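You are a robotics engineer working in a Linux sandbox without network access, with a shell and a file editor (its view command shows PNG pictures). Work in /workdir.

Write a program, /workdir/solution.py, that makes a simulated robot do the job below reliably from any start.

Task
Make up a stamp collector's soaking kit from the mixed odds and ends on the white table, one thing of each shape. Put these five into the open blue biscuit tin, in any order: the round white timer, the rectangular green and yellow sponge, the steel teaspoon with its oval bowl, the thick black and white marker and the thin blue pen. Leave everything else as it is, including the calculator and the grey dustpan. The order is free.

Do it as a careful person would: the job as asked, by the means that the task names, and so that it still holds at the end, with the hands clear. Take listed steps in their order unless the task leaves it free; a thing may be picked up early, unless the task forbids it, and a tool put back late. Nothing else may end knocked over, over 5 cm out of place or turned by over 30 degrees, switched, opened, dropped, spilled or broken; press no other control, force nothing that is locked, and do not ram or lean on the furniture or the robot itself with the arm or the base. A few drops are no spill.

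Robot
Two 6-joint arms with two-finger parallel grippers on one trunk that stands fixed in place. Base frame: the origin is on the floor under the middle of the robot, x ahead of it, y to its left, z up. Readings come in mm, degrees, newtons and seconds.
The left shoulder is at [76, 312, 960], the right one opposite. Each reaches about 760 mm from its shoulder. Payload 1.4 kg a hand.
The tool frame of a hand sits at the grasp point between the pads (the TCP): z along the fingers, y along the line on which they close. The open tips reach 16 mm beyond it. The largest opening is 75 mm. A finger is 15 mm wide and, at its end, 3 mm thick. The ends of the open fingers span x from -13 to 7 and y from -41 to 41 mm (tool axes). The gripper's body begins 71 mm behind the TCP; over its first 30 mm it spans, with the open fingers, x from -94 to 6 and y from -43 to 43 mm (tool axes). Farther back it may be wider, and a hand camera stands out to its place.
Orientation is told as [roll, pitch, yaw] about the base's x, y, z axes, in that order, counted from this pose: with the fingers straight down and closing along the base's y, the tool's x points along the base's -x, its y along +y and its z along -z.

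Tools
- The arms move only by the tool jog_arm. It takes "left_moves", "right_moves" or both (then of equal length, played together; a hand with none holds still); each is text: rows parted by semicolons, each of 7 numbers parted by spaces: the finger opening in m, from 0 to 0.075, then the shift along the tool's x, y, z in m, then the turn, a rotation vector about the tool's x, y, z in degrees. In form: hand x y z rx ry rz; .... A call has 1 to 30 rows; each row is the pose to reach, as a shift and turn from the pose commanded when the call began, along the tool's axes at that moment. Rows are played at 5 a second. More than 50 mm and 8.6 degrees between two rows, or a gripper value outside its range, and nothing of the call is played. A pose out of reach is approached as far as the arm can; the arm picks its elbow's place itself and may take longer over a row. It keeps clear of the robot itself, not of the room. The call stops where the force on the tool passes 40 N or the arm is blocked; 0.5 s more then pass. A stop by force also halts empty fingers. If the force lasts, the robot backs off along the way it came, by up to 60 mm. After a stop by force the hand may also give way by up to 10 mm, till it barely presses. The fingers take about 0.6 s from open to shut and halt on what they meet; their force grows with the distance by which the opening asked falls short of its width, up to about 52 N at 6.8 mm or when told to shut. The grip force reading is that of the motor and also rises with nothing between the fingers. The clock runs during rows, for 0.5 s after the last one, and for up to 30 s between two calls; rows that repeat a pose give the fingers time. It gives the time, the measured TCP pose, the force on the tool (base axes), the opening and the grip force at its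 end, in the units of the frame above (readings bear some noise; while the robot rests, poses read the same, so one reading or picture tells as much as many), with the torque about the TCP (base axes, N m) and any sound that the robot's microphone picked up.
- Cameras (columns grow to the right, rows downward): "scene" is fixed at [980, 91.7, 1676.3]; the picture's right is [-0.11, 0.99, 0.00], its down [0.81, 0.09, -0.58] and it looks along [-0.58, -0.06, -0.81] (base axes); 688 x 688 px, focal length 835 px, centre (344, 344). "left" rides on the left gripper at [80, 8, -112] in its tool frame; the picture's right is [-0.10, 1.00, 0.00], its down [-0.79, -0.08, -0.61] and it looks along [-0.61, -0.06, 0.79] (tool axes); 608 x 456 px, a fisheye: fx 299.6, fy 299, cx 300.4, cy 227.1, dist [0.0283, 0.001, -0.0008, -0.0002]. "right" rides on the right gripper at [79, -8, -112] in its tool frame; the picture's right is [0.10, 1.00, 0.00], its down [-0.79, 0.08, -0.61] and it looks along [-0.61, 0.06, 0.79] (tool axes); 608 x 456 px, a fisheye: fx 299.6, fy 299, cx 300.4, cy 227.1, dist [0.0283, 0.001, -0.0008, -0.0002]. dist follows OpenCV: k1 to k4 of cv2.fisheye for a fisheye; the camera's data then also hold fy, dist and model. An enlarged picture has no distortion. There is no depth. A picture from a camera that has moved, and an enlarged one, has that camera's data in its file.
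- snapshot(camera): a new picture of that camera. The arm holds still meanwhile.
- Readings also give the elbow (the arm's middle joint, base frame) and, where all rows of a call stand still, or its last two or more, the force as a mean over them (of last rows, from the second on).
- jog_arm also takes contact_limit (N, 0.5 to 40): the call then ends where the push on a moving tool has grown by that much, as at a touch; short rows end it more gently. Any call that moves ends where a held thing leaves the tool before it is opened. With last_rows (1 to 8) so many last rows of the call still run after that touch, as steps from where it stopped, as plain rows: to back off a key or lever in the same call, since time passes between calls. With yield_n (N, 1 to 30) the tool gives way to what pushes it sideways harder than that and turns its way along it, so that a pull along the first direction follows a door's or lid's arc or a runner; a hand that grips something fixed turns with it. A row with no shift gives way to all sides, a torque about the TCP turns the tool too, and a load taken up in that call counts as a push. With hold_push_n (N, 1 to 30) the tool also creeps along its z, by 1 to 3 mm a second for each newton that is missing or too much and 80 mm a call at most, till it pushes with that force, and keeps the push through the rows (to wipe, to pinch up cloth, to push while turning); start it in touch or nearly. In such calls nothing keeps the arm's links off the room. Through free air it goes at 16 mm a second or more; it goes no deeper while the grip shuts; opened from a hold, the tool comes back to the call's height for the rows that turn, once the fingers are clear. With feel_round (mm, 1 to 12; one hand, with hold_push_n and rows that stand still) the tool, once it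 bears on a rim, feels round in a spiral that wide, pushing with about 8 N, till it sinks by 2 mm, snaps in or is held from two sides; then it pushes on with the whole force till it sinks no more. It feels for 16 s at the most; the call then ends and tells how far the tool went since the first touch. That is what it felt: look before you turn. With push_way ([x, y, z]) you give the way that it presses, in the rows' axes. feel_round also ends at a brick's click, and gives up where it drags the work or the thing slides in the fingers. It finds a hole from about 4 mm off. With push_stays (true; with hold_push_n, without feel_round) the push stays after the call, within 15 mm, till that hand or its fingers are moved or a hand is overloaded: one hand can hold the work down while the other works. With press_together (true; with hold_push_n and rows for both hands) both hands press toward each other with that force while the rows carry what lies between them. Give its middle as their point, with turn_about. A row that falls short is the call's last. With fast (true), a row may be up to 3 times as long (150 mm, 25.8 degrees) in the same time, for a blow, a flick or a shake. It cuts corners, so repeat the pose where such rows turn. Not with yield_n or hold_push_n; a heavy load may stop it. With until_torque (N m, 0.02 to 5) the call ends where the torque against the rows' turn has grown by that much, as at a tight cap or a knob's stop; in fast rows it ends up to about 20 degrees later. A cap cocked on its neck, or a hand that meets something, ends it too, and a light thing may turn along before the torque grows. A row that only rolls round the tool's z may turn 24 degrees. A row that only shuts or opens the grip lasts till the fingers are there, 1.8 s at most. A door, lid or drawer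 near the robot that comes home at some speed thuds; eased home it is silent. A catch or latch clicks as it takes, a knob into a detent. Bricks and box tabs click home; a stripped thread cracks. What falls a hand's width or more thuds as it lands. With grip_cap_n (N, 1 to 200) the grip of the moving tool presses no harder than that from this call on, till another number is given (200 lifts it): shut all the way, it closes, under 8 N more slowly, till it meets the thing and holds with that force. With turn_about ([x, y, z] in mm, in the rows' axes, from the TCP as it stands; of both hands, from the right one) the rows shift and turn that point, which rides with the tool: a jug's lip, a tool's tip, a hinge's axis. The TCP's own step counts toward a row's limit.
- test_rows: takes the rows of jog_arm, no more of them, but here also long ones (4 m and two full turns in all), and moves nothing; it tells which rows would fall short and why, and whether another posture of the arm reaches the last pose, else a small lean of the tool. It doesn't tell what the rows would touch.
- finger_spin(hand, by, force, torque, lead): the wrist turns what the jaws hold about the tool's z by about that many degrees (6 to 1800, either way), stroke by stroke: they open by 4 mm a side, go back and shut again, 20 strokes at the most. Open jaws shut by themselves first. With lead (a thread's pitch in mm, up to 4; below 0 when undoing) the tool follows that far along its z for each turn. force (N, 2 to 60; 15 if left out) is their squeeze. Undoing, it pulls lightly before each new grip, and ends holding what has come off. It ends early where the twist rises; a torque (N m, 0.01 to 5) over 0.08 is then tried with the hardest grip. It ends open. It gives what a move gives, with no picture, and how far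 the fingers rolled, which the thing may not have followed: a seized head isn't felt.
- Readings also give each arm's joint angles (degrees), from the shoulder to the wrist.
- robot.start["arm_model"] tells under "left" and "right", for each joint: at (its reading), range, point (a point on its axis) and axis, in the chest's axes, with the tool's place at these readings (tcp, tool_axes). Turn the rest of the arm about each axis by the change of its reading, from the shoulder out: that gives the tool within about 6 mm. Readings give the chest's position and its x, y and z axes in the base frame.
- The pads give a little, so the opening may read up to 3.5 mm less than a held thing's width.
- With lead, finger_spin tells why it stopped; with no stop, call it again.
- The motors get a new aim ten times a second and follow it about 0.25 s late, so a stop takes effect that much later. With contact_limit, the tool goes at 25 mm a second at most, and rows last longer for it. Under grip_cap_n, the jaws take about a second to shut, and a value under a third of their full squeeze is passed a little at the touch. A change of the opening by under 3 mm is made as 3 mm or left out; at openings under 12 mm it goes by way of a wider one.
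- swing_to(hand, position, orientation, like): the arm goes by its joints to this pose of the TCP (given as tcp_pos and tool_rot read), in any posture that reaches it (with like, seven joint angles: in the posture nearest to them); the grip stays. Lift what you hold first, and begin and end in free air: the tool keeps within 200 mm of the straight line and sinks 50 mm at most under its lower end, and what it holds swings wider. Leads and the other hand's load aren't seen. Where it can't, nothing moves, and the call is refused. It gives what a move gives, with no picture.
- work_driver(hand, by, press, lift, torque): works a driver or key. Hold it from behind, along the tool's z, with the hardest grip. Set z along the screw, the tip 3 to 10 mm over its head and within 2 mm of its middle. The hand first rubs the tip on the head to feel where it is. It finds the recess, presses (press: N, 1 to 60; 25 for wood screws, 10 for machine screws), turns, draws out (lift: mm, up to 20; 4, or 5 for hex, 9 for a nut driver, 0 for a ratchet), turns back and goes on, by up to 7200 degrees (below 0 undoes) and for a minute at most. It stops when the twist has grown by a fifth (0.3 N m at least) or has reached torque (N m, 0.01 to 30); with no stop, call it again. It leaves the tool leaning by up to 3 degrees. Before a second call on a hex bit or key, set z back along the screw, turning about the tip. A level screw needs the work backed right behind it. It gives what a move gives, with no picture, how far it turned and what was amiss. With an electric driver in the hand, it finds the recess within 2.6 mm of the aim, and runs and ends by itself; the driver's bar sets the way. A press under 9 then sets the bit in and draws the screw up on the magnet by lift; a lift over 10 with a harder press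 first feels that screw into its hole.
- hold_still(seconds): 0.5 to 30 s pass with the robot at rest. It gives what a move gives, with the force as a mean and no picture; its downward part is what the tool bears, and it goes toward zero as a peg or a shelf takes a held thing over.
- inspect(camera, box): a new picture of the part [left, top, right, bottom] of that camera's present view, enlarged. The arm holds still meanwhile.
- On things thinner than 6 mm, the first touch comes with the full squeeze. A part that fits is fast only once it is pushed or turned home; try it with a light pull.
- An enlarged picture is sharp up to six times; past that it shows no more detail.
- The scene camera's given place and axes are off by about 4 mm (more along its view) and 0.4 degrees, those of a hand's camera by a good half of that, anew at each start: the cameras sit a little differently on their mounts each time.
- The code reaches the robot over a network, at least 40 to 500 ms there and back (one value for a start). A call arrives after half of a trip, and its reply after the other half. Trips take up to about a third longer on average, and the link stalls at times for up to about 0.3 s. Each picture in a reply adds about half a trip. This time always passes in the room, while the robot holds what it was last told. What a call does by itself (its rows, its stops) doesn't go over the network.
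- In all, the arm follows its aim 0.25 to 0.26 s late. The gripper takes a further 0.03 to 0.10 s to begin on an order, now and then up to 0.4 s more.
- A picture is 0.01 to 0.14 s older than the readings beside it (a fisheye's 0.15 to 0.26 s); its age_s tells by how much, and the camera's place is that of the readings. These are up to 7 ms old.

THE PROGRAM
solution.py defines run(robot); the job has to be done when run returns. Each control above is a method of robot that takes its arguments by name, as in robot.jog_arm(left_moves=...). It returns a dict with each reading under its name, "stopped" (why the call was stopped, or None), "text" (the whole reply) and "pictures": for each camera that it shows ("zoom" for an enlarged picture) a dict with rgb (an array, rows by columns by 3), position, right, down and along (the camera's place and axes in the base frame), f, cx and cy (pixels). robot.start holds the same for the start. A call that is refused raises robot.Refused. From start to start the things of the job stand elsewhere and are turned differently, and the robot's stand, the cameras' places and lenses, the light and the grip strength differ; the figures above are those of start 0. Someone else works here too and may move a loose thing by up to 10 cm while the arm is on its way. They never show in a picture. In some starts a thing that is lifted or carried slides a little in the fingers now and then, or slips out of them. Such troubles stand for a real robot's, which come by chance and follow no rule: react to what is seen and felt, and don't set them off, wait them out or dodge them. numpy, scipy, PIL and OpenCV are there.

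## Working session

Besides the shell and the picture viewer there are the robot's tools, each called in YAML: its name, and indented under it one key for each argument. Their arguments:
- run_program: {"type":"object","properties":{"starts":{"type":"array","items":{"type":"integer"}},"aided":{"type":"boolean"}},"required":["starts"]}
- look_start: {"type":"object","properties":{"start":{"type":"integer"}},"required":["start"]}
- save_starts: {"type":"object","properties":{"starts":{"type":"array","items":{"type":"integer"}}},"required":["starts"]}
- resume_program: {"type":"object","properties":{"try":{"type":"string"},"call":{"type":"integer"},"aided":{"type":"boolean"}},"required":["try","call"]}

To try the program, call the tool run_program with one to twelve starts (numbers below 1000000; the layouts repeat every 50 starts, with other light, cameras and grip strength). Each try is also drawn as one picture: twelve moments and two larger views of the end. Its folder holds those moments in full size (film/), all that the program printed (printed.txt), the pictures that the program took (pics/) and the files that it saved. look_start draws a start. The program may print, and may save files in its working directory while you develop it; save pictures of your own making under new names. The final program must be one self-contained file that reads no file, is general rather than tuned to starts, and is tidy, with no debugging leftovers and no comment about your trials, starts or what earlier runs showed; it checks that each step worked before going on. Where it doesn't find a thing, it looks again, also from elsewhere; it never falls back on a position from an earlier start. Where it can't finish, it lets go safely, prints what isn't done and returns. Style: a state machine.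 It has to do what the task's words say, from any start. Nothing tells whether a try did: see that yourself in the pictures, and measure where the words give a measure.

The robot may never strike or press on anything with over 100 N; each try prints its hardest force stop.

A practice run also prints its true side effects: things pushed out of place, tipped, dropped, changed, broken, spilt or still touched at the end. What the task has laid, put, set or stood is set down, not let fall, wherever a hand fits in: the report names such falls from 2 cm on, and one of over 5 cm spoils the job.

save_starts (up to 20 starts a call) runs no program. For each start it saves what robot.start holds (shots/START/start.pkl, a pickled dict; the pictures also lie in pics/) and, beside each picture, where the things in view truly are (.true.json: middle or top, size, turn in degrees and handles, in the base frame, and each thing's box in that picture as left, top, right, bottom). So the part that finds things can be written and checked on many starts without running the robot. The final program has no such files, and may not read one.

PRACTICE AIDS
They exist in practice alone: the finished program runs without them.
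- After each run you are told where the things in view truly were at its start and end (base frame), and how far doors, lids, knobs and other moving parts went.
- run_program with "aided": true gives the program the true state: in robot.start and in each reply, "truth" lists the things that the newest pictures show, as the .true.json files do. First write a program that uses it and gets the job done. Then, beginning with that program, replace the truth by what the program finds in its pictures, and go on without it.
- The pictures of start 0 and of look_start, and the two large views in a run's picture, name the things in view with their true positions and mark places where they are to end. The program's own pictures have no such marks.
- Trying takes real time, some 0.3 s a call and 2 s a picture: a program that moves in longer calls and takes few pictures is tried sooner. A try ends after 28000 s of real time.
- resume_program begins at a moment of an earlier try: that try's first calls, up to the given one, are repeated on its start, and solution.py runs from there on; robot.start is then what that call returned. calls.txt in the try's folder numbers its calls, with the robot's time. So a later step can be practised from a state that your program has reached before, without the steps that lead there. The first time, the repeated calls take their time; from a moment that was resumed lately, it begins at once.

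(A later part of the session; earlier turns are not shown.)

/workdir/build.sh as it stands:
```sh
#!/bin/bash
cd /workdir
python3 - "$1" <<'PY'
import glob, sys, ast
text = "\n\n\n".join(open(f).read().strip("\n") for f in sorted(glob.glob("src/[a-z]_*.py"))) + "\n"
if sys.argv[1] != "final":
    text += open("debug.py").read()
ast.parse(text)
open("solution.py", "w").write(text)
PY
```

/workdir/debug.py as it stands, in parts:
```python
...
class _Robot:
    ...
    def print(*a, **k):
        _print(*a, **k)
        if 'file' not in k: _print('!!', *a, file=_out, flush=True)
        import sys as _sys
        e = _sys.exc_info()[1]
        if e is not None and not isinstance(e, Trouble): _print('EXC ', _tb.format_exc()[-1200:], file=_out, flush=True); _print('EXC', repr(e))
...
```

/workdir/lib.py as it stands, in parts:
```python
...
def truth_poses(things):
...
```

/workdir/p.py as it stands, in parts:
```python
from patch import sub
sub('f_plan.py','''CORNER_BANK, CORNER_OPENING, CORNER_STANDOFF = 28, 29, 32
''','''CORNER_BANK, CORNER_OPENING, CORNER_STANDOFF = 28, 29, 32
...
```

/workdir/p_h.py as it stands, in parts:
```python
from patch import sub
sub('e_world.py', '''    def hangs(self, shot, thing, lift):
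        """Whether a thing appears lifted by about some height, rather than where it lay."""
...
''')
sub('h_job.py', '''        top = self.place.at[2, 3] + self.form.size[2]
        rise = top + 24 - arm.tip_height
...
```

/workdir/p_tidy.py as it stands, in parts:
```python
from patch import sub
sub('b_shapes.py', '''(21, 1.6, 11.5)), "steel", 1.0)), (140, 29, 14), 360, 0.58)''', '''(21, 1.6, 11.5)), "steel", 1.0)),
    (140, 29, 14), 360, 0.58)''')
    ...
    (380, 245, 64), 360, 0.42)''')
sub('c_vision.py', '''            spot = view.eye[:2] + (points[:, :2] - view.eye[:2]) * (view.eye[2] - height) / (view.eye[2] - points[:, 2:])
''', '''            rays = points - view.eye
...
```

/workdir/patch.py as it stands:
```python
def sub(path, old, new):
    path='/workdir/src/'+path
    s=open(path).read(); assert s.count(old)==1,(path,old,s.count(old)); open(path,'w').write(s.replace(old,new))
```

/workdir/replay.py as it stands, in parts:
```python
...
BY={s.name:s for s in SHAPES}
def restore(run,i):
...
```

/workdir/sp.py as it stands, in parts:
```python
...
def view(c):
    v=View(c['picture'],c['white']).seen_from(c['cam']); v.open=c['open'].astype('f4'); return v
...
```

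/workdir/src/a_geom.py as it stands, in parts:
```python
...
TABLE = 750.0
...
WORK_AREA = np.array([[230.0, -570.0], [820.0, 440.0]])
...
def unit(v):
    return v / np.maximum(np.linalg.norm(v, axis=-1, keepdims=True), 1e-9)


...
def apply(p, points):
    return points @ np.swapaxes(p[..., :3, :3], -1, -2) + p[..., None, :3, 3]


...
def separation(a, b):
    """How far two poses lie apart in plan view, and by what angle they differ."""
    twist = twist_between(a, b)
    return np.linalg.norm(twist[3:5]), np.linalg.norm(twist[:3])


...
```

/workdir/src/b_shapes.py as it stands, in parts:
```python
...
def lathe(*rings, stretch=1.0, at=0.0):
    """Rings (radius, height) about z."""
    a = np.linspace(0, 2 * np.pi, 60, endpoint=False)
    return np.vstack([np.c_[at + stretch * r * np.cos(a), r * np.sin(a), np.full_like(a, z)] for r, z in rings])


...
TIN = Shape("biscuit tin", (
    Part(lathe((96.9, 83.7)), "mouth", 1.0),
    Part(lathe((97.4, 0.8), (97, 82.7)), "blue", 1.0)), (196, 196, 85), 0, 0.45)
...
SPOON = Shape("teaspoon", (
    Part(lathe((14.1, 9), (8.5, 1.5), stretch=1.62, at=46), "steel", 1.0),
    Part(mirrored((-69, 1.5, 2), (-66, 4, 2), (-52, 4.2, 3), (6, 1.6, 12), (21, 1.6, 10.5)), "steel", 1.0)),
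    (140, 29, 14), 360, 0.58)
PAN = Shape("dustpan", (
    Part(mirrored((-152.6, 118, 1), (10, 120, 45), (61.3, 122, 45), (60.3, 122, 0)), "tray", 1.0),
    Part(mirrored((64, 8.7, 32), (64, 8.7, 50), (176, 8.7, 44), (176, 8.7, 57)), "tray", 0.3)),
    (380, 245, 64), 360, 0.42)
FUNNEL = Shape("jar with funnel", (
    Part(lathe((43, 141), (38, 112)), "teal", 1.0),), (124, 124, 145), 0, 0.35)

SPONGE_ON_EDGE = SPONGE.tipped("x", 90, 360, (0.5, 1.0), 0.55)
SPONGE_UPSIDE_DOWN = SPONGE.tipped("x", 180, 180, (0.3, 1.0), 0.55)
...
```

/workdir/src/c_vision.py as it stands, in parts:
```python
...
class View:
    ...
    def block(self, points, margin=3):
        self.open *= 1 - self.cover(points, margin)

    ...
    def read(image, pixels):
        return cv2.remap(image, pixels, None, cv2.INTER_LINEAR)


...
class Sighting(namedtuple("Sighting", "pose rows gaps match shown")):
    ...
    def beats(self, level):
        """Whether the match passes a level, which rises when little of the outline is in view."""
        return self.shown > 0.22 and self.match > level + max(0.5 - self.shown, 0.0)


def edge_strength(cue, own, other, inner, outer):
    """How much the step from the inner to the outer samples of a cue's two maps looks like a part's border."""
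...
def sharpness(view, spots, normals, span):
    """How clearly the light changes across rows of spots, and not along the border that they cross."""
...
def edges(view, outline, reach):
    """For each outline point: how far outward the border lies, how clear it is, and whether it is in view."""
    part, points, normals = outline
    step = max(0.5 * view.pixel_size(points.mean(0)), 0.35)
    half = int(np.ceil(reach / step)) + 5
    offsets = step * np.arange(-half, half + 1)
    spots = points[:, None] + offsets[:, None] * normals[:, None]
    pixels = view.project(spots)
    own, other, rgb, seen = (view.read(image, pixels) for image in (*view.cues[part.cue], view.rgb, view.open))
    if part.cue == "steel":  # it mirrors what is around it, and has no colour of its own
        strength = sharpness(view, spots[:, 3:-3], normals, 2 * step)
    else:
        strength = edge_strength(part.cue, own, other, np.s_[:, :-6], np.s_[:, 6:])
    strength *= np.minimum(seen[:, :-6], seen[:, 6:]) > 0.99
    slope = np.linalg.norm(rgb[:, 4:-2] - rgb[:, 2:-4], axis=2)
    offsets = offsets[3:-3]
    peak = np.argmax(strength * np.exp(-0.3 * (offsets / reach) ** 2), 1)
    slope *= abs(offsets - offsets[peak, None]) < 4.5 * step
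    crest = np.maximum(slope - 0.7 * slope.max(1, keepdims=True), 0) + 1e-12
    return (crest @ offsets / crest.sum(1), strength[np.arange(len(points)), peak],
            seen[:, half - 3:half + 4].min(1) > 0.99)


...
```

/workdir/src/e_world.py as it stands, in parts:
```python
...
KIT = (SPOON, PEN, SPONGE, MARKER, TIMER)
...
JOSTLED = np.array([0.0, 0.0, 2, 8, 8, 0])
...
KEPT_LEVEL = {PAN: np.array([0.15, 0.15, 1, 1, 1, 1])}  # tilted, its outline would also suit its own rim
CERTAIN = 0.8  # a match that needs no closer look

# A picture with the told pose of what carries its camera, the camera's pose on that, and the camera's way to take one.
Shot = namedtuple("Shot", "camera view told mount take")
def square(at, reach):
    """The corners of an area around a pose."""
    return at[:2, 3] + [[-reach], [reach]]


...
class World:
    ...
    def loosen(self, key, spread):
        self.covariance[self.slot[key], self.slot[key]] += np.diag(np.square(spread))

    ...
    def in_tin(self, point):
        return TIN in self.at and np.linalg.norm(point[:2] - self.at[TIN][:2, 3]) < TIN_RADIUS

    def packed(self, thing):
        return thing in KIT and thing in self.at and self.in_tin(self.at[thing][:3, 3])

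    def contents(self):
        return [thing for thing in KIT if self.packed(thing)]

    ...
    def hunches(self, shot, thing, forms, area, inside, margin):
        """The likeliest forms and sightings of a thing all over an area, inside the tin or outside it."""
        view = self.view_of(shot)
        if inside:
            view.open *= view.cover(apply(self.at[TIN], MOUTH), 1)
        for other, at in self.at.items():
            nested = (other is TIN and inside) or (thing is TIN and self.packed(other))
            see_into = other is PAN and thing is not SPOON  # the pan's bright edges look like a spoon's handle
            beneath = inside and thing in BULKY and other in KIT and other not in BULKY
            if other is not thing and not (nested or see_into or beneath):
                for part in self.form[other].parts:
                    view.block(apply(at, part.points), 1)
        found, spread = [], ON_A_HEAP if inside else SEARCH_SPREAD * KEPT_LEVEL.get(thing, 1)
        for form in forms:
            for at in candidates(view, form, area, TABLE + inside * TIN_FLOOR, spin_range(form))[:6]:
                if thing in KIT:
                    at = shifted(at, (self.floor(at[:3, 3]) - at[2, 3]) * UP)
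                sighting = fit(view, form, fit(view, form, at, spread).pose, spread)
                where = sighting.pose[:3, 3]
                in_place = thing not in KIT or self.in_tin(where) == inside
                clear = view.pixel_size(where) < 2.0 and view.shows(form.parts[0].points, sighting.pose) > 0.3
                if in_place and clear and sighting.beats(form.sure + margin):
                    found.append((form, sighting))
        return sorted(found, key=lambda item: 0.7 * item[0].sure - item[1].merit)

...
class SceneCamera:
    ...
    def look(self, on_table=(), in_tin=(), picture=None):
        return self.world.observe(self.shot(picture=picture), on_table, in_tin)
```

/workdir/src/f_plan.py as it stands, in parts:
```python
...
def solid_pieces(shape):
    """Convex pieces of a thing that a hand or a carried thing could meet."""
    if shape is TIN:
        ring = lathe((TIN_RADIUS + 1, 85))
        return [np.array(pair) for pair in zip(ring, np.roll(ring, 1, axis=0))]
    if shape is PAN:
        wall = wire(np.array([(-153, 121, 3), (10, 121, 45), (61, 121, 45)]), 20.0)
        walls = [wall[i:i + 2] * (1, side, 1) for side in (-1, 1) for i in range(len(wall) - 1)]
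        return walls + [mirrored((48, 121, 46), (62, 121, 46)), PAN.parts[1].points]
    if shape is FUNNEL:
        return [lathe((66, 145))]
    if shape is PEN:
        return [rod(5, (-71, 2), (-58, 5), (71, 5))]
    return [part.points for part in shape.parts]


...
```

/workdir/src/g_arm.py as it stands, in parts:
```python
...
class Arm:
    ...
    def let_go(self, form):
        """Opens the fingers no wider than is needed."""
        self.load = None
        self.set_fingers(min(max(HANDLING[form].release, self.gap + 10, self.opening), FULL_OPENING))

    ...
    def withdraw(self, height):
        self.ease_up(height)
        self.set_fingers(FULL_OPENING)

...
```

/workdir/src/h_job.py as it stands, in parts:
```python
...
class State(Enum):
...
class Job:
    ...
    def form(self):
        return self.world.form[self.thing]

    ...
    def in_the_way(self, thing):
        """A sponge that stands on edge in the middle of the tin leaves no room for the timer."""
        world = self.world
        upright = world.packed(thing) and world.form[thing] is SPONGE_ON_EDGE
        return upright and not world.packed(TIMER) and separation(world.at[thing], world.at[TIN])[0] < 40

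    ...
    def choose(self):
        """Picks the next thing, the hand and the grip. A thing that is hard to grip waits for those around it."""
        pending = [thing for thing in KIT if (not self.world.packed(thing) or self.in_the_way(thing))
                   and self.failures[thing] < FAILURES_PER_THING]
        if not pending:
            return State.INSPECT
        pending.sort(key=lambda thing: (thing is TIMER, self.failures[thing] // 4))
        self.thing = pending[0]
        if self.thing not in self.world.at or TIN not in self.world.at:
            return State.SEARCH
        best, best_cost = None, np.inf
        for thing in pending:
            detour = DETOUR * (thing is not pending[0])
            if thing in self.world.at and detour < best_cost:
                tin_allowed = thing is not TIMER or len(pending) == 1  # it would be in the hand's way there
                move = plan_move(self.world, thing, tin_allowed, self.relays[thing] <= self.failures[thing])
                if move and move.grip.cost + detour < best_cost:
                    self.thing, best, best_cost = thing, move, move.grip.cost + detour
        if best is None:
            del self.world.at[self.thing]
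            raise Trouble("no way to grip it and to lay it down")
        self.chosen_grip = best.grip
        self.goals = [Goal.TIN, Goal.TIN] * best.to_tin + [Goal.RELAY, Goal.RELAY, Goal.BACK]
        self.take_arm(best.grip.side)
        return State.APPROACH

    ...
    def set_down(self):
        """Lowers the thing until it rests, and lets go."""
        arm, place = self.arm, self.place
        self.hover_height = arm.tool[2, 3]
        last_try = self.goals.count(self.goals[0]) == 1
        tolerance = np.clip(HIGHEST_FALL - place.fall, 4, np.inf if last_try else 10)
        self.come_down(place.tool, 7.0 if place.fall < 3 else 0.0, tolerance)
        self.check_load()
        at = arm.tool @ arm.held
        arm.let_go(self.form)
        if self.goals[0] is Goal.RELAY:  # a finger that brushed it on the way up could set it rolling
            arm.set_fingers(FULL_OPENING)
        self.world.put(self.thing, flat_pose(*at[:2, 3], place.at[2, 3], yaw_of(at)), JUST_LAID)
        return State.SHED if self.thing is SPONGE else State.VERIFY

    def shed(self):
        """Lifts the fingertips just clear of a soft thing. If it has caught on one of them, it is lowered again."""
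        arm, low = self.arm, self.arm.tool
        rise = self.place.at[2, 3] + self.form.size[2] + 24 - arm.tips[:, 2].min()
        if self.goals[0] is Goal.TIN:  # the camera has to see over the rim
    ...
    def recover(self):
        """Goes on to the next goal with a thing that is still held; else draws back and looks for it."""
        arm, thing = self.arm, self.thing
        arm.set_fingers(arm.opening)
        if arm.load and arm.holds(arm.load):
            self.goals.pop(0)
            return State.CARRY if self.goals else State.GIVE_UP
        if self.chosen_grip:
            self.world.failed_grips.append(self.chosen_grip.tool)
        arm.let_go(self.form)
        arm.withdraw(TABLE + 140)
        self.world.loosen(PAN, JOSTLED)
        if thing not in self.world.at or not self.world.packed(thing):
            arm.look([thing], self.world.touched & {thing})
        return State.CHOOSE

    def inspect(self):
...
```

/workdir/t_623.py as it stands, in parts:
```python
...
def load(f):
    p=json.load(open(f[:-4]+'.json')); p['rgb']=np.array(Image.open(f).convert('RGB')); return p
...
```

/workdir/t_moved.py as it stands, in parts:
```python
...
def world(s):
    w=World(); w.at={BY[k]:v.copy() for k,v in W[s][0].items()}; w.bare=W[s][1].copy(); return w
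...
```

```bash
cd /workdir && python3 - <<'E'
from patch import sub
sub('c_vision.py','''    if part.cue == "steel":  # it mirrors what is around it, and has no colour of its own
        strength = sharpness(view, spots[:, 3:-3], normals, 2 * step)
    else:
        strength = edge_strength(part.cue, own, other, np.s_[:, :-6], np.s_[:, 6:])
''','''    strength = edge_strength(part.cue, own, other, np.s_[:, :-6], np.s_[:, 6:])
    if part.cue == "steel":  # it mirrors what is around it, so its sharp border tells more than its inside
        strength = 0.25 * strength + 0.55 * sharpness(view, spots[:, 3:-3], normals, 2 * step)
''')
sub('b_shapes.py','(140, 29, 14), 360, 0.58)','(140, 29, 14), 360, 0.64)')
sub('b_shapes.py','''(124, 124, 145), 0, 0.35)
''','''(124, 124, 145), 0, 0.35)
JAR = lathe((48, 0), (66, 145))  # all that the glass and the funnel take up
''')
sub('f_plan.py','return [lathe((66, 145))]','return [JAR]')
sub('e_world.py','''                    view.block(apply(at, part.points), 1)
        found,''','''                    view.block(apply(at, part.points), 1)
            if other is FUNNEL and thing is SPOON:  # glass glints like steel
                view.block(apply(at, JAR), 1)
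        found,''')
sub('e_world.py','''                if in_place and clear and sighting.beats(form.sure + margin):''','''                flattened = thing is SPOON and unit(view.eye - where)[2] < GRAZING
                if in_place and clear and not flattened and sighting.beats(form.sure + margin):''')
sub('e_world.py','''CERTAIN = 0.8  # a match that needs no closer look
''','''CERTAIN = 0.8  # a match that needs no closer look
GRAZING = 0.4  # the sine of the slope of view below which any edge would do for a spoon
''')
E
cat > t_sfalse.py <<'E'
# false teaspoons: inside the tin before it is there, on the table after it is packed; true ones in both
import sys,glob,pickle
src=sys.argv[1]
import lib
if src!='src':
    for f in sorted(glob.glob(f'/workdir/{src}/[a-z]_*.py')): exec(compile(open(f).read(),f,'exec'),lib.__dict__)
from replay import *
out=[]
runs=[r.split('/')[1] for r in sorted(glob.glob('runs/*/shots.pkl')) if int(r.split('/')[1][:3])>=45]
for run in runs:
    shots=pickle.load(open(f'runs/{run}/shots.pkl','rb')); n={}
    for i,s in enumerate(shots[:-1]):
        if 'biscuit tin' not in s['at'] or s['load']=='teaspoon': continue
        nxt=shots[i+1]
        tr=s['truth'].get('teaspoon')
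        if not tr: continue
        w,shot,_=restore(shots,i); w.error=nxt['error']; w.at={BY[k]:v for k,v in nxt['at'].items()}
        if TIN not in w.at: continue
        true=truth_poses([tr])[SPOON]; packed=w.in_tin(true[:3,3]); w.at.pop(SPOON,None)
        todo=[]
        if not packed and n.get('e',0)<5: todo.append(('empty tin',True)); n['e']=n.get('e',0)+1
        if packed and 'teaspoon' in s['inside'] and n.get('p',0)<1: todo.append(('in tin',True)); n['p']=1
        if packed and 'teaspoon' in s['wanted']: todo.append(('table, packed',False))
        for kind,inside in todo:
            hs=w.hunches(shot,SPOON,(SPOON,),square(w.at[TIN],95) if inside else WORK_AREA,inside,-.4)
            g=hs[0][1] if hs else None
            out.append((kind,run,i,g.match-max(.5-g.shown,0)-SPOON.sure if g else -.4,separation(g.pose,true) if g else None))
pickle.dump(out,open(f'sfalse_{src}.pkl','wb'))
bins=np.arange(-.4,.41,.05); print(src,' '*8,' '.join('%5.2f'%b for b in bins[:-1]))
for kind in ('empty tin','table, packed','in tin'):
    print('%-14s'%kind,' '.join('%5d'%n for n in np.histogram([o[3] for o in out if o[0]==kind],bins)[0]))
print([(o[0],o[1],o[2],round(o[3],2)) for o in out if o[0]!='in tin' and o[3]>-.03])
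print('in tin but misplaced',[(o[1],o[2],round(o[3],2)) for o in out if o[0]=='in tin' and o[4] and o[4][0]>25 and o[3]>0])
E
export OMP_NUM_THREADS=1 OPENBLAS_NUM_THREADS=1
time (python3 t_sfalse.py src > a.log 2>&1 & python3 t_sfalse.py src_bak_055 > b.log 2>&1; wait); cat a.log b.log; python3 t_623.py 055_start623 18
```

```text
src          -0.40 -0.35 -0.30 -0.25 -0.20 -0.15 -0.10 -0.05 -0.00  0.05  0.10  0.15  0.20  0.25  0.30  0.35
empty tin        155     0     2     4     1    11     1     1     0     1     0     0     0     0     0     0
table, packed      7     7    10    12    10     2     3     0     0     0     0     0     0     0     0     0
in tin             2     4     6     2     3     0     0     1     0     0     4     5     2     9     4     0
[('empty tin', '046_start89', 5, np.float64(0.1)), ('empty tin', '047_start187', 3, np.float64(-0.03))]
in tin but misplaced []
Traceback (most recent call last):
  File "/workdir/t_sfalse.py", line 19, in <module>
    true=truth_poses([tr])[SPOON]; packed=w.in_tin(true[:3,3]); w.at.pop(SPOON,None)
         ~~~~~~~~~~~~~~~~~^^^^^^^
KeyError: Shape(name='teaspoon', parts=(Part(points=array([[ 68.8,   0. ,  10.5],
       [ 68.7,   1.5,  10.5],
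       [ 68.3,   2.9,  10.5],
       [ 67.7,   4.4,  10.5],
       [ 66.9,   5.7,  10.5],
       [ 65.8,   7. ,  10.5],
       [ 64.5,   8.3,  10.5],
       [ 63. ,   9.4,  10.5],
       [ 61.3,  10.5,  10.5],
       [ 59.4,  11.4,  10.5],
       [ 57.4,  12.2,  10.5],
       [ 55.3,  12.9,  10.5],
       [ 53.1,  13.4,  10.5],
       [ 50.7,  13.8,  10.5],
       [ 48.4,  14. ,  10.5],
       [ 46. ,  14.1,  10.5],
       [ 43.6,  14. ,  10.5],
       [ 41.3,  13.8,  10.5],
       [ 38.9,  13.4,  10.5],
       [ 36.7,  12.9,  10.5],
       [ 34.6,  12.2,  10.5],
       [ 32.6,  11.4,  10.5],
       [ 30.7,  10.5,  10.5],
       [ 29. ,   9.4,  10.5],
       [ 27.5,   8.3,  10.5],
       [ 26.2,   7.1,  10.5],
       [ 25.1,   5.7,  10.5],
       [ 24.3,   4.4,  10.5],
       [ 23.7,   2.9,  10.5],
       [ 23.3,   1.5,  10.5],
       [ 23.2,   0. ,  10.5],
       [ 23.3,  -1.5,  10.5],
       [ 23.7,  -2.9,  10.5],
       [ 24.3,  -4.4,  10.5],
       [ 25.1,  -5.7,  10.5],
       [ 26.2,  -7. ,  10.5],
       [ 27.5,  -8.3,  10.5],
       [ 29. ,  -9.4,  10.5],
       [ 30.7, -10.5,  10.5],
       [ 32.6, -11.4,  10.5],
       [ 34.6, -12.2,  10.5],
       [ 36.7, -12.9,  10.5],
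       [ 38.9, -13.4,  10.5],
       [ 41.3, -13.8,  10.5],
       [ 43.6, -14. ,  10.5],
       [ 46. , -14.1,  10.5],
       [ 48.4, -14. ,  10.5],
       [ 50.7, -13.8,  10.5],
       [ 53.1, -13.4,  10.5],
       [ 55.3, -12.9,  10.5],
       [ 57.4, -12.2,  10.5],
       [ 59.4, -11.4,  10.5],
       [ 61.3, -10.5,  10.5],
       [ 63. ,  -9.4,  10.5],
       [ 64.5,  -8.3,  10.5],
       [ 65.8,  -7.1,  10.5],
       [ 66.9,  -5.7,  10.5],
       [ 67.7,  -4.4,  10.5],
       [ 68.3,  -2.9,  10.5],
       [ 68.7,  -1.5,  10.5],
       [ 57.3,   0. ,   2. ],
       [ 57.3,   0.7,   2. ],
       [ 57.1,   1.5,   2. ],
       [ 56.8,   2.2,   2. ],
       [ 56.4,   2.8,   2. ],
       [ 55.8,   3.5,   2. ],
       [ 55.2,   4.1,   2. ],
       [ 54.4,   4.7,   2. ],
       [ 53.6,   5.2,   2. ],
       [ 52.7,   5.7,   2. ],
       [ 51.7,   6.1,   2. ],
       [ 50.6,   6.4,   2. ],
       [ 49.5,   6.7,   2. ],
       [ 48.4,   6.8,   2. ],
       [ 47.2,   7. ,   2. ],
       [ 46. ,   7. ,   2. ],
       [ 44.8,   7. ,   2. ],
       [ 43.6,   6.8,   2. ],
       [ 42.5,   6.7,   2. ],
       [ 41.4,   6.4,   2. ],
       [ 40.3,   6.1,   2. ],
       [ 39.3,   5.7,   2. ],
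       [ 38.4,   5.2,   2. ],
       [ 37.6,   4.7,   2. ],
       [ 36.8,   4.1,   2. ],
       [ 36.2,   3.5,   2. ],
       [ 35.6,   2.8,   2. ],
       [ 35.2,   2.2,   2. ],
       [ 34.9,   1.5,   2. ],
       [ 34.7,   0.7,   2. ],
       [ 34.7,   0. ,   2. ],
       [ 34.7,  -0.7,   2. ],
       [ 34.9,  -1.5,   2. ],
       [ 35.2,  -2.2,   2. ],
       [ 35.6,  -2.8,   2. ],
       [ 36.2,  -3.5,   2. ],
       [ 36.8,  -4.1,   2. ],
       [ 37.6,  -4.7,   2. ],
       [ 38.4,  -5.2,   2. ],
       [ 39.3,  -5.7,   2. ],
       [ 40.3,  -6.1,   2. ],
       [ 41.4,  -6.4,   2. ],
       [ 42.5,  -6.7,   2. ],
       [ 43.6,  -6.8,   2. ],
       [ 44.8,  -7. ,   2. ],
       [ 46. ,  -7. ,   2. ],
       [ 47.2,  -7. ,   2. ],
       [ 48.4,  -6.8,   2. ],
       [ 49.5,  -6.7,   2. ],
       [ 50.6,  -6.4,   2. ],
       [ 51.7,  -6.1,   2. ],
       [ 52.7,  -5.7,   2. ],
       [ 53.6,  -5.2,   2. ],
       [ 54.4,  -4.7,   2. ],
       [ 55.2,  -4.1,   2. ],
       [ 55.8,  -3.5,   2. ],
       [ 56.4,  -2.8,   2. ],
       [ 56.8,  -2.2,   2. ],
       [ 57.1,  -1.5,   2. ],
       [ 57.3,  -0.7,   2. ]]), cue='steel', weight=1.0), Part(points=array([[-70. ,  -1.5,   2. ],
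       [-70. ,   1.5,   2. ],
       [-67. ,  -3.9,   2. ],
       [-67. ,   3.9,   2. ],
       [-58. ,  -4.3,   3.3],
       [-58. ,   4.3,   3.3],
       [ 21. ,  -1.6,  11.5],
       [ 21. ,   1.6,  11.5]]), cue='steel', weight=1.0)), size=(140, 29, 14), period=360, sure=0.58)
    right f 300 
    left f 300 [405. 103. 750.] yaw -97 0.41/1.0 px 1.57 | [406. 126. 750.] yaw -97 0.41/1.0 px 1.54 | [405.  85. 750.] yaw -97 0.40/1.0 px 1.60
003_scene.png
    scene f 651 [ 456. -239.  750.] yaw 99 0.54/0.9 px 1.63 | [ 455. -237.  750.] yaw 99 0.50/0.9 px 1.63 | [ 420. -244.  750.] yaw 74 0.48/1.0 px 1.68
     zoom 004_zoom.png [167, 314, 305, 452]
    scene f 3244 [ 455. -240.  750.] yaw 99 0.65/1.0 px 0.33
  seen ['marker', 'dustpan', 'teaspoon', 'timer', 'pen', 'biscuit tin', 'sponge']
009_right.png
  seen ['marker', 'dustpan', 'teaspoon', 'timer', 'biscuit tin', 'sponge']
013_right.png
  seen ['marker', 'dustpan', 'timer', 'biscuit tin', 'sponge']
016_right.png
  seen ['teaspoon', 'dustpan', 'pen', 'biscuit tin']
real	2m35.650s
user	2m29.951s
sys	0m1.943s
```

```bash
cd /workdir && python3 - <<'E'
s=open('t_sfalse.py').read()
s=s.replace("lib.__dict__)\n","lib.__dict__)\n    lib.NAMES={'teaspoon':lib.SPOON}\n",1)
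open('t_sfalse.py','w').write(s)
E
export OMP_NUM_THREADS=1 OPENBLAS_NUM_THREADS=1
python3 t_sfalse.py src_bak_055 2>&1 | cut -c1-250 | tail; grep -n -B8 -A3 "look#5 " runs/046_start89/out.txt | cut -c1-150; python3 -c "
import cv2,numpy as np
cv2.imwrite('pics/m.png',np.hstack([cv2.imread('runs/046_start89/look005.jpg'),cv2.imread('runs/047_start187/look003.jpg')]))"
```

```text
src_bak_055          -0.40 -0.35 -0.30 -0.25 -0.20 -0.15 -0.10 -0.05 -0.00  0.05  0.10  0.15  0.20  0.25  0.30  0.35
empty tin        157     1     0     1     5     6     4     1     1     0     0     0     0     0     0     0
table, packed      2     0     1    18    16    11     2     1     0     0     0     0     0     0     0     0
in tin            11     7     4     1     1     1     1     1     1     1     0     2     1     4     5     1
[('empty tin', '047_start81', 5, np.float64(0.03)), ('empty tin', '047_start82', 6, np.float64(-0.01)), ('table, packed', '053_start92', 12, np.float64(-0.0))]
in tin but misplaced []
14-   look#3 right +bisc0.84/0.9 +spon0.99/0.3 +mark0.98/0.6 +pen0.95/1.0 +dust0.86/0.5 +jar 0.43/1.0 err [-0.6 -0.6  1.1 -0.1 -0.5  1. ] TRUE tin [51
15-[3] CHOOSE teaspoon
16-   grip teaspoon right cost 2.3 TIN xyz [379. -84. 767.] post [16.  9. 55.] slack 177 bank -8 open 34 standoff 0
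17-[3] APPROACH teaspoon
18-   travel miss [ 0.4  0.1  0.3 -7.3  3.3  3.1] goal post [ 36. 366.  81.  15.   9.  54.] slack 145 now [ 35. 371.  78.  15.   9.  55.] J [34.7, 21.
19-   look#4 right +bisc0.69/0.6 +spon0.86/0.4 +dust0.75/0.7 +teas0.83/1.0 err [-1.  -0.5  0.9  0.5 -3.1  0.5] TRUE tin [519.0, -101.0, 792.0]
20-[5] AIM teaspoon
21-   lower 4/0 7/16 17/16 16/16 15/14 8/8 5/5 3/4 4/4 -> left -0.6 lat(tool) [ 0.1 -0.4  0. ] rot [ 0. -0.  0.] F [1.7, 1.0, 1.4] at [379. -84. 790.]
22:   look#5 right +bisc0.73/0.5 -dust0.26/0.3 +teas0.82/1.0 err [-1.1 -0.6  1.   0.5 -3.   0.7] TRUE tin [519.0, -101.0, 792.0]
23-[15] GRIP teaspoon
24-   lower 9/9 9/5 0/4 3/4 0/4 0/4 -> left 1.7 lat(tool) [-1.  -0.6  0.4] rot [ 0.1 -0.   0. ] F [-4.4, -2.4, 7.4] at [380. -83. 769.]
25-   fingers 14 -> 14.8 force 0.5 moved [-2.8 -1.  -1.2]
```

View /workdir/pics/m.png

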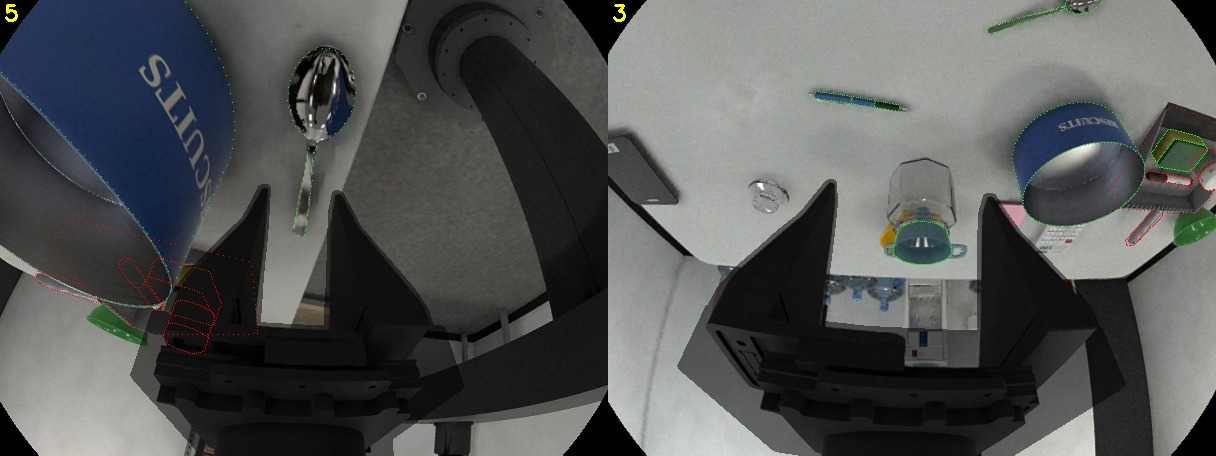

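```bash
cd /workdir && python3 - <<'E'
from patch import sub
sub('h_job.py','''        pending = [thing for thing in KIT if (not self.world.packed(thing) or self.in_the_way(thing))
''','''        self.chosen_grip = None
        pending = [thing for thing in KIT if (not self.world.packed(thing) or self.in_the_way(thing))
''')
sub('h_job.py','''        if self.chosen_grip:
            self.world.failed_grips.append(self.chosen_grip.tool)
        arm.let_go(self.form)
        arm.withdraw(TABLE + 140)
        self.world.loosen(PAN, JOSTLED)
        if thing not in self.world.at or not self.world.packed(thing):
            arm.look([thing], self.world.touched & {thing})
        return State.CHOOSE
''','''        arm.let_go(self.form)
        arm.withdraw(TABLE + 140)
        for other in (PAN, TIN, *self.world.contents()):
            self.world.loosen(other, JOSTLED)
        if self.chosen_grip:
            self.world.failed_grips.append(self.chosen_grip.tool)
            if not self.world.packed(thing):
                arm.look([thing], self.world.touched & {thing})
        return State.CHOOSE
''')
E
./build.sh
```

```text
(no output)
```

run_program:
  starts: [623,601,192,702,704,706,708,710,713,715,718,721]
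  aided: true

```text
start 623: the program ran to its end; ended at 464 s after 324 calls; force stops 0; side effects: none; picture: runs/056_start623/film.png
truly, at the start (base frame, mm): kitchen timer middle [590.0, 154.0, 771.0], turned -90.0 degrees; biscuit tin top [644.0, -164.0, 754.0], turned 12.0 degrees; sponge middle [573.0, 49.0, 770.0]; marker pen middle [650.0, 94.0, 763.0], turned -90.0 degrees; teaspoon middle [452.0, -242.0, 757.0], turned 96.0 degrees; pen middle [454.0, -459.0, 755.0], turned -23.0 degrees; dial middle [590.0, 154.0, 802.0], turned to 0.0 degrees (shut 0.0, open 355.0); biscuit tin middle [644.0, -164.0, 792.0], turned 12.0 degrees
truly, at the end (base frame, mm): kitchen timer middle [640.0, -144.0, 803.0], turned -117.0 degrees; biscuit tin top [644.0, -166.0, 754.0], turned 12.0 degrees; sponge middle [640.0, -139.0, 770.0]; marker pen middle [644.0, -195.0, 763.0], turned -179.0 degrees; teaspoon middle [660.0, -213.0, 761.0], turned -170.0 degrees; pen middle [643.0, -183.0, 758.0], turned 0.0 degrees
truly, parts that move: dial turns from 0 (shut) to 355 (open) degrees: 0 at the start, 0 to 0 on the way, 0 at the end
All five things are in the tin.

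start 601: the program ran to its end; ended at 487 s after 342 calls; force stops 0; side effects: none; picture: runs/056_start601/film.png
truly, at the start (base frame, mm): kitchen timer middle [590.0, 199.0, 771.0], turned -90.0 degrees; biscuit tin top [622.0, -109.0, 754.0], turned -8.0 degrees; sponge middle [573.0, 94.0, 770.0]; marker pen middle [650.0, 139.0, 763.0], turned -90.0 degrees; teaspoon middle [426.0, -134.0, 757.0], turned -94.0 degrees; pen middle [629.0, -389.0, 755.0], turned 176.0 degrees; biscuit tin middle [622.0, -109.0, 792.0], turned -8.0 degrees
truly, at the end (base frame, mm): kitchen timer middle [618.0, -89.0, 803.0], turned -54.0 degrees; biscuit tin top [622.0, -108.0, 754.0], turned -8.0 degrees; sponge middle [618.0, -86.0, 770.0]; marker pen middle [634.0, -140.0, 763.0], turned -165.0 degrees; teaspoon middle [641.0, -157.0, 761.0], turned -155.0 degrees; pen middle [622.0, -126.0, 760.0], turned -166.0 degrees
truly, parts that move: dial turns from 0 (shut) to 355 (open) degrees: 0 at the start, 0 to 0 on the way, 0 at the end
All five things are in the tin.

start 192: the program ran to its end; ended at 466 s after 341 calls; force stops 0; side effects: none; picture: runs/056_start192/film.png
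truly, at the start (base frame, mm): kitchen timer middle [628.0, 180.0, 771.0], turned -90.0 degrees; biscuit tin top [688.0, -150.0, 754.0], turned -90.0 degrees; sponge middle [611.0, 75.0, 770.0]; marker pen middle [688.0, 120.0, 763.0], turned -90.0 degrees; teaspoon middle [465.0, -121.0, 757.0], turned 66.0 degrees; pen middle [674.0, -279.0, 755.0], turned 3.0 degrees
truly, at the end (base frame, mm): kitchen timer middle [680.0, -121.0, 803.0], turned -94.0 degrees; biscuit tin top [687.0, -148.0, 754.0], turned -91.0 degrees; sponge middle [664.0, -120.0, 770.0]; marker pen middle [696.0, -203.0, 762.0], turned 7.0 degrees; teaspoon middle [702.0, -184.0, 761.0], turned 14.0 degrees; pen middle [682.0, -164.0, 759.0], turned 13.0 degrees
truly, parts that move: dial turns from 0 (shut) to 355 (open) degrees: 0 at the start, 0 to 0 on the way, 0 at the end
All five things are in the tin.

start 702: the program ran to its end; ended at 444 s after 316 calls; force stops 0; side effects: none; picture: runs/056_start702/film.png
truly, at the start (base frame, mm): kitchen timer middle [551.0, 230.0, 771.0], turned -90.0 degrees; biscuit tin top [585.0, -114.0, 754.0], turned -17.0 degrees; sponge middle [534.0, 125.0, 770.0]; marker pen middle [611.0, 170.0, 763.0], turned -90.0 degrees; teaspoon middle [350.0, -142.0, 757.0], turned 88.0 degrees; pen middle [413.0, -297.0, 755.0], turned -148.0 degrees; biscuit tin middle [585.0, -114.0, 792.0], turned -17.0 degrees; dial middle [551.0, 230.0, 802.0], turned to 0.0 degrees (shut 0.0, open 355.0); funnel middle [677.0, -320.0, 856.0], turned -90.0 degrees
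truly, at the end (base frame, mm): kitchen timer middle [570.0, -92.0, 803.0], turned -88.0 degrees; sponge middle [575.0, -91.0, 770.0]; marker pen middle [602.0, -145.0, 763.0], turned 28.0 degrees; teaspoon middle [608.0, -163.0, 761.0], turned 20.0 degrees; pen middle [586.0, -128.0, 758.0], turned -160.0 degrees; funnel middle [677.0, -320.0, 856.0], turned -90.0 degrees
truly, parts that move: dial turns from 0 (shut) to 355 (open) degrees: 0 at the start, 0 to 0 on the way, 0 at the end
All five things are in the tin.

start 704: the program ran to its end; ended at 260 s after 209 calls; force stops 0; side effects: none; picture: runs/056_start704/film.png
truly, at the start (base frame, mm): kitchen timer middle [524.0, 180.0, 771.0], turned -90.0 degrees; biscuit tin top [571.0, -156.0, 754.0], turned 70.0 degrees; sponge middle [507.0, 75.0, 770.0]; marker pen middle [584.0, 120.0, 763.0], turned -90.0 degrees; teaspoon middle [395.0, -206.0, 757.0], turned 82.0 degrees; pen middle [391.0, -386.0, 755.0], turned -72.0 degrees; dial middle [524.0, 180.0, 802.0], turned to 0.0 degrees (shut 0.0, open 355.0); biscuit tin middle [571.0, -156.0, 792.0], turned 70.0 degrees; dustpan middle [602.0, 120.0, 782.0], turned 180.0 degrees
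truly, at the end (base frame, mm): kitchen timer middle [563.0, -128.0, 803.0], turned -120.0 degrees; biscuit tin top [571.0, -158.0, 754.0], turned 70.0 degrees; sponge middle [566.0, -127.0, 770.0]; marker pen middle [587.0, -213.0, 763.0], turned -165.0 degrees; teaspoon middle [577.0, -192.0, 761.0], turned 19.0 degrees; pen middle [573.0, -175.0, 758.0], turned 16.0 degrees; dustpan middle [603.0, 121.0, 782.0], turned -180.0 degrees; funnel middle [677.0, -370.0, 856.0], turned -90.0 degrees
truly, parts that move: dial turns from 0 (shut) to 355 (open) degrees: 0 at the start, 0 to 0 on the way, 0 at the end
All five things are in the tin.

start 706: the program ran to its end; ended at 498 s after 318 calls; force stops 0; side effects: none; picture: runs/056_start706/film.png
truly, at the start (base frame, mm): kitchen timer middle [537.0, 180.0, 771.0], turned -90.0 degrees; biscuit tin top [600.0, -119.0, 754.0], turned 93.0 degrees; sponge middle [520.0, 75.0, 770.0]; marker pen middle [597.0, 120.0, 763.0], turned -90.0 degrees; teaspoon middle [372.0, -230.0, 757.0], turned 128.0 degrees; pen middle [464.0, -321.0, 755.0], turned 94.0 degrees; biscuit tin middle [600.0, -119.0, 792.0], turned 93.0 degrees; dial middle [537.0, 180.0, 802.0], turned to 0.0 degrees (shut 0.0, open 355.0)
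truly, at the end (base frame, mm): kitchen timer middle [594.0, -100.0, 803.0], turned -79.0 degrees; biscuit tin top [601.0, -120.0, 754.0], turned 93.0 degrees; sponge middle [590.0, -97.0, 770.0]; marker pen middle [614.0, -150.0, 764.0], turned 11.0 degrees; teaspoon middle [613.0, -167.0, 761.0], turned -162.0 degrees; pen middle [602.0, -136.0, 759.0], turned -168.0 degrees; funnel middle [677.0, -370.0, 856.0], turned -90.0 degrees
truly, parts that move: dial turns from 0 (shut) to 355 (open) degrees: 0 at the start, 0 to 0 on the way, 0 at the end
All five things are in the tin.

start 708: the program ran to its end; ended at 434 s after 324 calls; force stops 0; side effects: none; picture: runs/056_start708/film.png
truly, at the start (base frame, mm): kitchen timer middle [608.0, 180.0, 771.0], turned -90.0 degrees; biscuit tin top [612.0, -158.0, 754.0], turned -95.0 degrees; sponge middle [591.0, 75.0, 770.0]; marker pen middle [668.0, 120.0, 763.0], turned -90.0 degrees; teaspoon middle [470.0, -165.0, 757.0], turned 88.0 degrees; pen middle [451.0, -328.0, 755.0], turned 60.0 degrees; dial middle [608.0, 180.0, 802.0], turned to 0.0 degrees (shut 0.0, open 355.0); biscuit tin middle [612.0, -158.0, 792.0], turned -95.0 degrees
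truly, at the end (base frame, mm): kitchen timer middle [611.0, -135.0, 803.0], turned -72.0 degrees; biscuit tin top [613.0, -159.0, 754.0], turned -95.0 degrees; sponge middle [604.0, -135.0, 770.0]; marker pen middle [626.0, -190.0, 764.0], turned 24.0 degrees; teaspoon middle [630.0, -210.0, 761.0], turned 18.0 degrees; pen middle [612.0, -177.0, 759.0], turned 20.0 degrees
truly, parts that move: dial turns from 0 (shut) to 355 (open) degrees: 0 at the start, 0 to 0 on the way, 0 at the end
All five things are in the tin.

start 710: the program ran to its end; ended at 492 s after 336 calls; force stops 0; side effects: none; picture: runs/056_start710/film.png
truly, at the start (base frame, mm): kitchen timer middle [557.0, 180.0, 771.0], turned -90.0 degrees; biscuit tin top [617.0, -150.0, 754.0], turned -90.0 degrees; sponge middle [540.0, 75.0, 770.0]; marker pen middle [617.0, 120.0, 763.0], turned -90.0 degrees; teaspoon middle [381.0, -2.0, 757.0], turned -81.0 degrees; pen middle [431.0, -258.0, 755.0], turned -170.0 degrees; biscuit tin middle [617.0, -150.0, 792.0], turned -90.0 degrees
truly, at the end (base frame, mm): kitchen timer middle [609.0, -123.0, 804.0], turned -74.0 degrees; biscuit tin top [616.0, -150.0, 754.0], turned -90.0 degrees; sponge middle [608.0, -118.0, 771.0]; marker pen middle [641.0, -202.0, 762.0], turned 26.0 degrees; teaspoon middle [612.0, -169.0, 761.0], turned -132.0 degrees; pen middle [622.0, -168.0, 768.0], turned -171.0 degrees; funnel middle [677.0, -370.0, 856.0], turned -90.0 degrees
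truly, parts that move: dial turns from 0 (shut) to 355 (open) degrees: 0 at the start, 0 to 0 on the way, 0 at the end
All five things are in the tin.

start 713: the program ran to its end; ended at 548 s after 333 calls; force stops 0; side effects: none; picture: runs/056_start713/film.png
truly, at the start (base frame, mm): kitchen timer middle [577.0, 180.0, 771.0], turned -90.0 degrees; biscuit tin top [667.0, -131.0, 754.0], turned -2.0 degrees; sponge middle [560.0, 75.0, 770.0]; marker pen middle [637.0, 120.0, 763.0], turned -90.0 degrees; teaspoon middle [417.0, -210.0, 757.0], turned -151.0 degrees; pen middle [539.0, -447.0, 755.0], turned 118.0 degrees; dial middle [577.0, 180.0, 802.0], turned to 0.0 degrees (shut 0.0, open 355.0); biscuit tin middle [667.0, -131.0, 792.0], turned -2.0 degrees; dustpan middle [655.0, 120.0, 782.0], turned 180.0 degrees
truly, at the end (base frame, mm): kitchen timer middle [656.0, -100.0, 803.0], turned -94.0 degrees; sponge middle [652.0, -97.0, 770.0]; marker pen middle [675.0, -149.0, 762.0], turned -172.0 degrees; teaspoon middle [677.0, -169.0, 761.0], turned -166.0 degrees; pen middle [660.0, -133.0, 759.0], turned -172.0 degrees
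truly, parts that move: dial turns from 0 (shut) to 355 (open) degrees: 0 at the start, 0 to 0 on the way, 0 at the end
All five things are in the tin.

start 715: the program ran to its end; ended at 384 s after 264 calls; force stops 0; side effects: none; picture: runs/056_start715/film.png
truly, at the start (base frame, mm): kitchen timer middle [512.0, 180.0, 771.0], turned -90.0 degrees; biscuit tin top [591.0, -186.0, 754.0], turned -84.0 degrees; sponge middle [495.0, 75.0, 770.0]; marker pen middle [572.0, 120.0, 763.0], turned -90.0 degrees; teaspoon middle [387.0, -96.0, 757.0], turned -96.0 degrees; pen middle [450.0, -460.0, 755.0], turned -35.0 degrees; dial middle [512.0, 180.0, 802.0], turned to 0.0 degrees (shut 0.0, open 355.0); biscuit tin middle [591.0, -186.0, 792.0], turned -84.0 degrees; dustpan middle [590.0, 120.0, 782.0], turned 180.0 degrees
truly, at the end (base frame, mm): kitchen timer middle [595.0, -144.0, 803.0], turned -100.0 degrees; biscuit tin top [590.0, -186.0, 754.0], turned -84.0 degrees; sponge middle [582.0, -148.0, 770.0]; marker pen middle [602.0, -234.0, 763.0], turned 17.0 degrees; teaspoon middle [593.0, -214.0, 761.0], turned -169.0 degrees; pen middle [592.0, -199.0, 758.0], turned 12.0 degrees
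truly, parts that move: dial turns from 0 (shut) to 355 (open) degrees: 0 at the start, 0 to 0 on the way, 0 at the end
approach, teaspoon: not where it was
All five things are in the tin.

start 718: the program ran to its end; ended at 267 s after 207 calls; force stops 0; side effects: none; picture: runs/056_start718/film.png
truly, at the start (base frame, mm): kitchen timer middle [454.0, 180.0, 771.0], turned -90.0 degrees; biscuit tin top [543.0, -147.0, 754.0], turned 89.0 degrees; sponge middle [437.0, 75.0, 770.0]; marker pen middle [514.0, 120.0, 763.0], turned -90.0 degrees; teaspoon middle [358.0, -85.0, 757.0], turned -64.0 degrees; pen middle [326.0, -400.0, 755.0], turned -91.0 degrees; biscuit tin middle [543.0, -147.0, 792.0], turned 89.0 degrees; dial middle [454.0, 180.0, 802.0], turned to 0.0 degrees (shut 0.0, open 355.0); dustpan middle [532.0, 120.0, 782.0], turned 180.0 degrees
truly, at the end (base frame, mm): kitchen timer middle [544.0, -123.0, 803.0], turned -124.0 degrees; biscuit tin top [550.0, -153.0, 754.0], turned 88.0 degrees; sponge middle [541.0, -121.0, 770.0]; marker pen middle [555.0, -177.0, 763.0], turned -170.0 degrees; teaspoon middle [563.0, -195.0, 761.0], turned -162.0 degrees; pen middle [550.0, -162.0, 759.0], turned 10.0 degrees; funnel middle [677.0, -370.0, 856.0], turned -90.0 degrees
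truly, parts that move: dial turns from 0 (shut) to 355 (open) degrees: 0 at the start, 0 to 0 on the way, 0 at the end
All five things are in the tin.

start 721: the program ran to its end; ended at 279 s after 208 calls; force stops 0; side effects: none; picture: runs/056_start721/film.png
truly, at the start (base frame, mm): kitchen timer middle [490.0, 183.0, 771.0], turned -90.0 degrees; biscuit tin top [550.0, -147.0, 754.0], turned -90.0 degrees; sponge middle [473.0, 78.0, 770.0]; marker pen middle [550.0, 123.0, 763.0], turned -90.0 degrees; teaspoon middle [393.0, -175.0, 757.0], turned -94.0 degrees; pen middle [483.0, -390.0, 755.0], turned 119.0 degrees; biscuit tin middle [550.0, -147.0, 792.0], turned -90.0 degrees; dial middle [490.0, 183.0, 802.0], turned to 0.0 degrees (shut 0.0, open 355.0)
truly, at the end (base frame, mm): kitchen timer middle [568.0, -107.0, 803.0], turned -108.0 degrees; biscuit tin top [557.0, -153.0, 754.0], turned -91.0 degrees; sponge middle [547.0, -119.0, 770.0]; marker pen middle [571.0, -182.0, 763.0], turned -173.0 degrees; teaspoon middle [577.0, -200.0, 761.0], turned -165.0 degrees; pen middle [559.0, -158.0, 758.0], turned -167.0 degrees
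truly, parts that move: dial turns from 0 (shut) to 355 (open) degrees: 0 at the start, 0 to 0 on the way, 0 at the end
All five things are in the tin.
```

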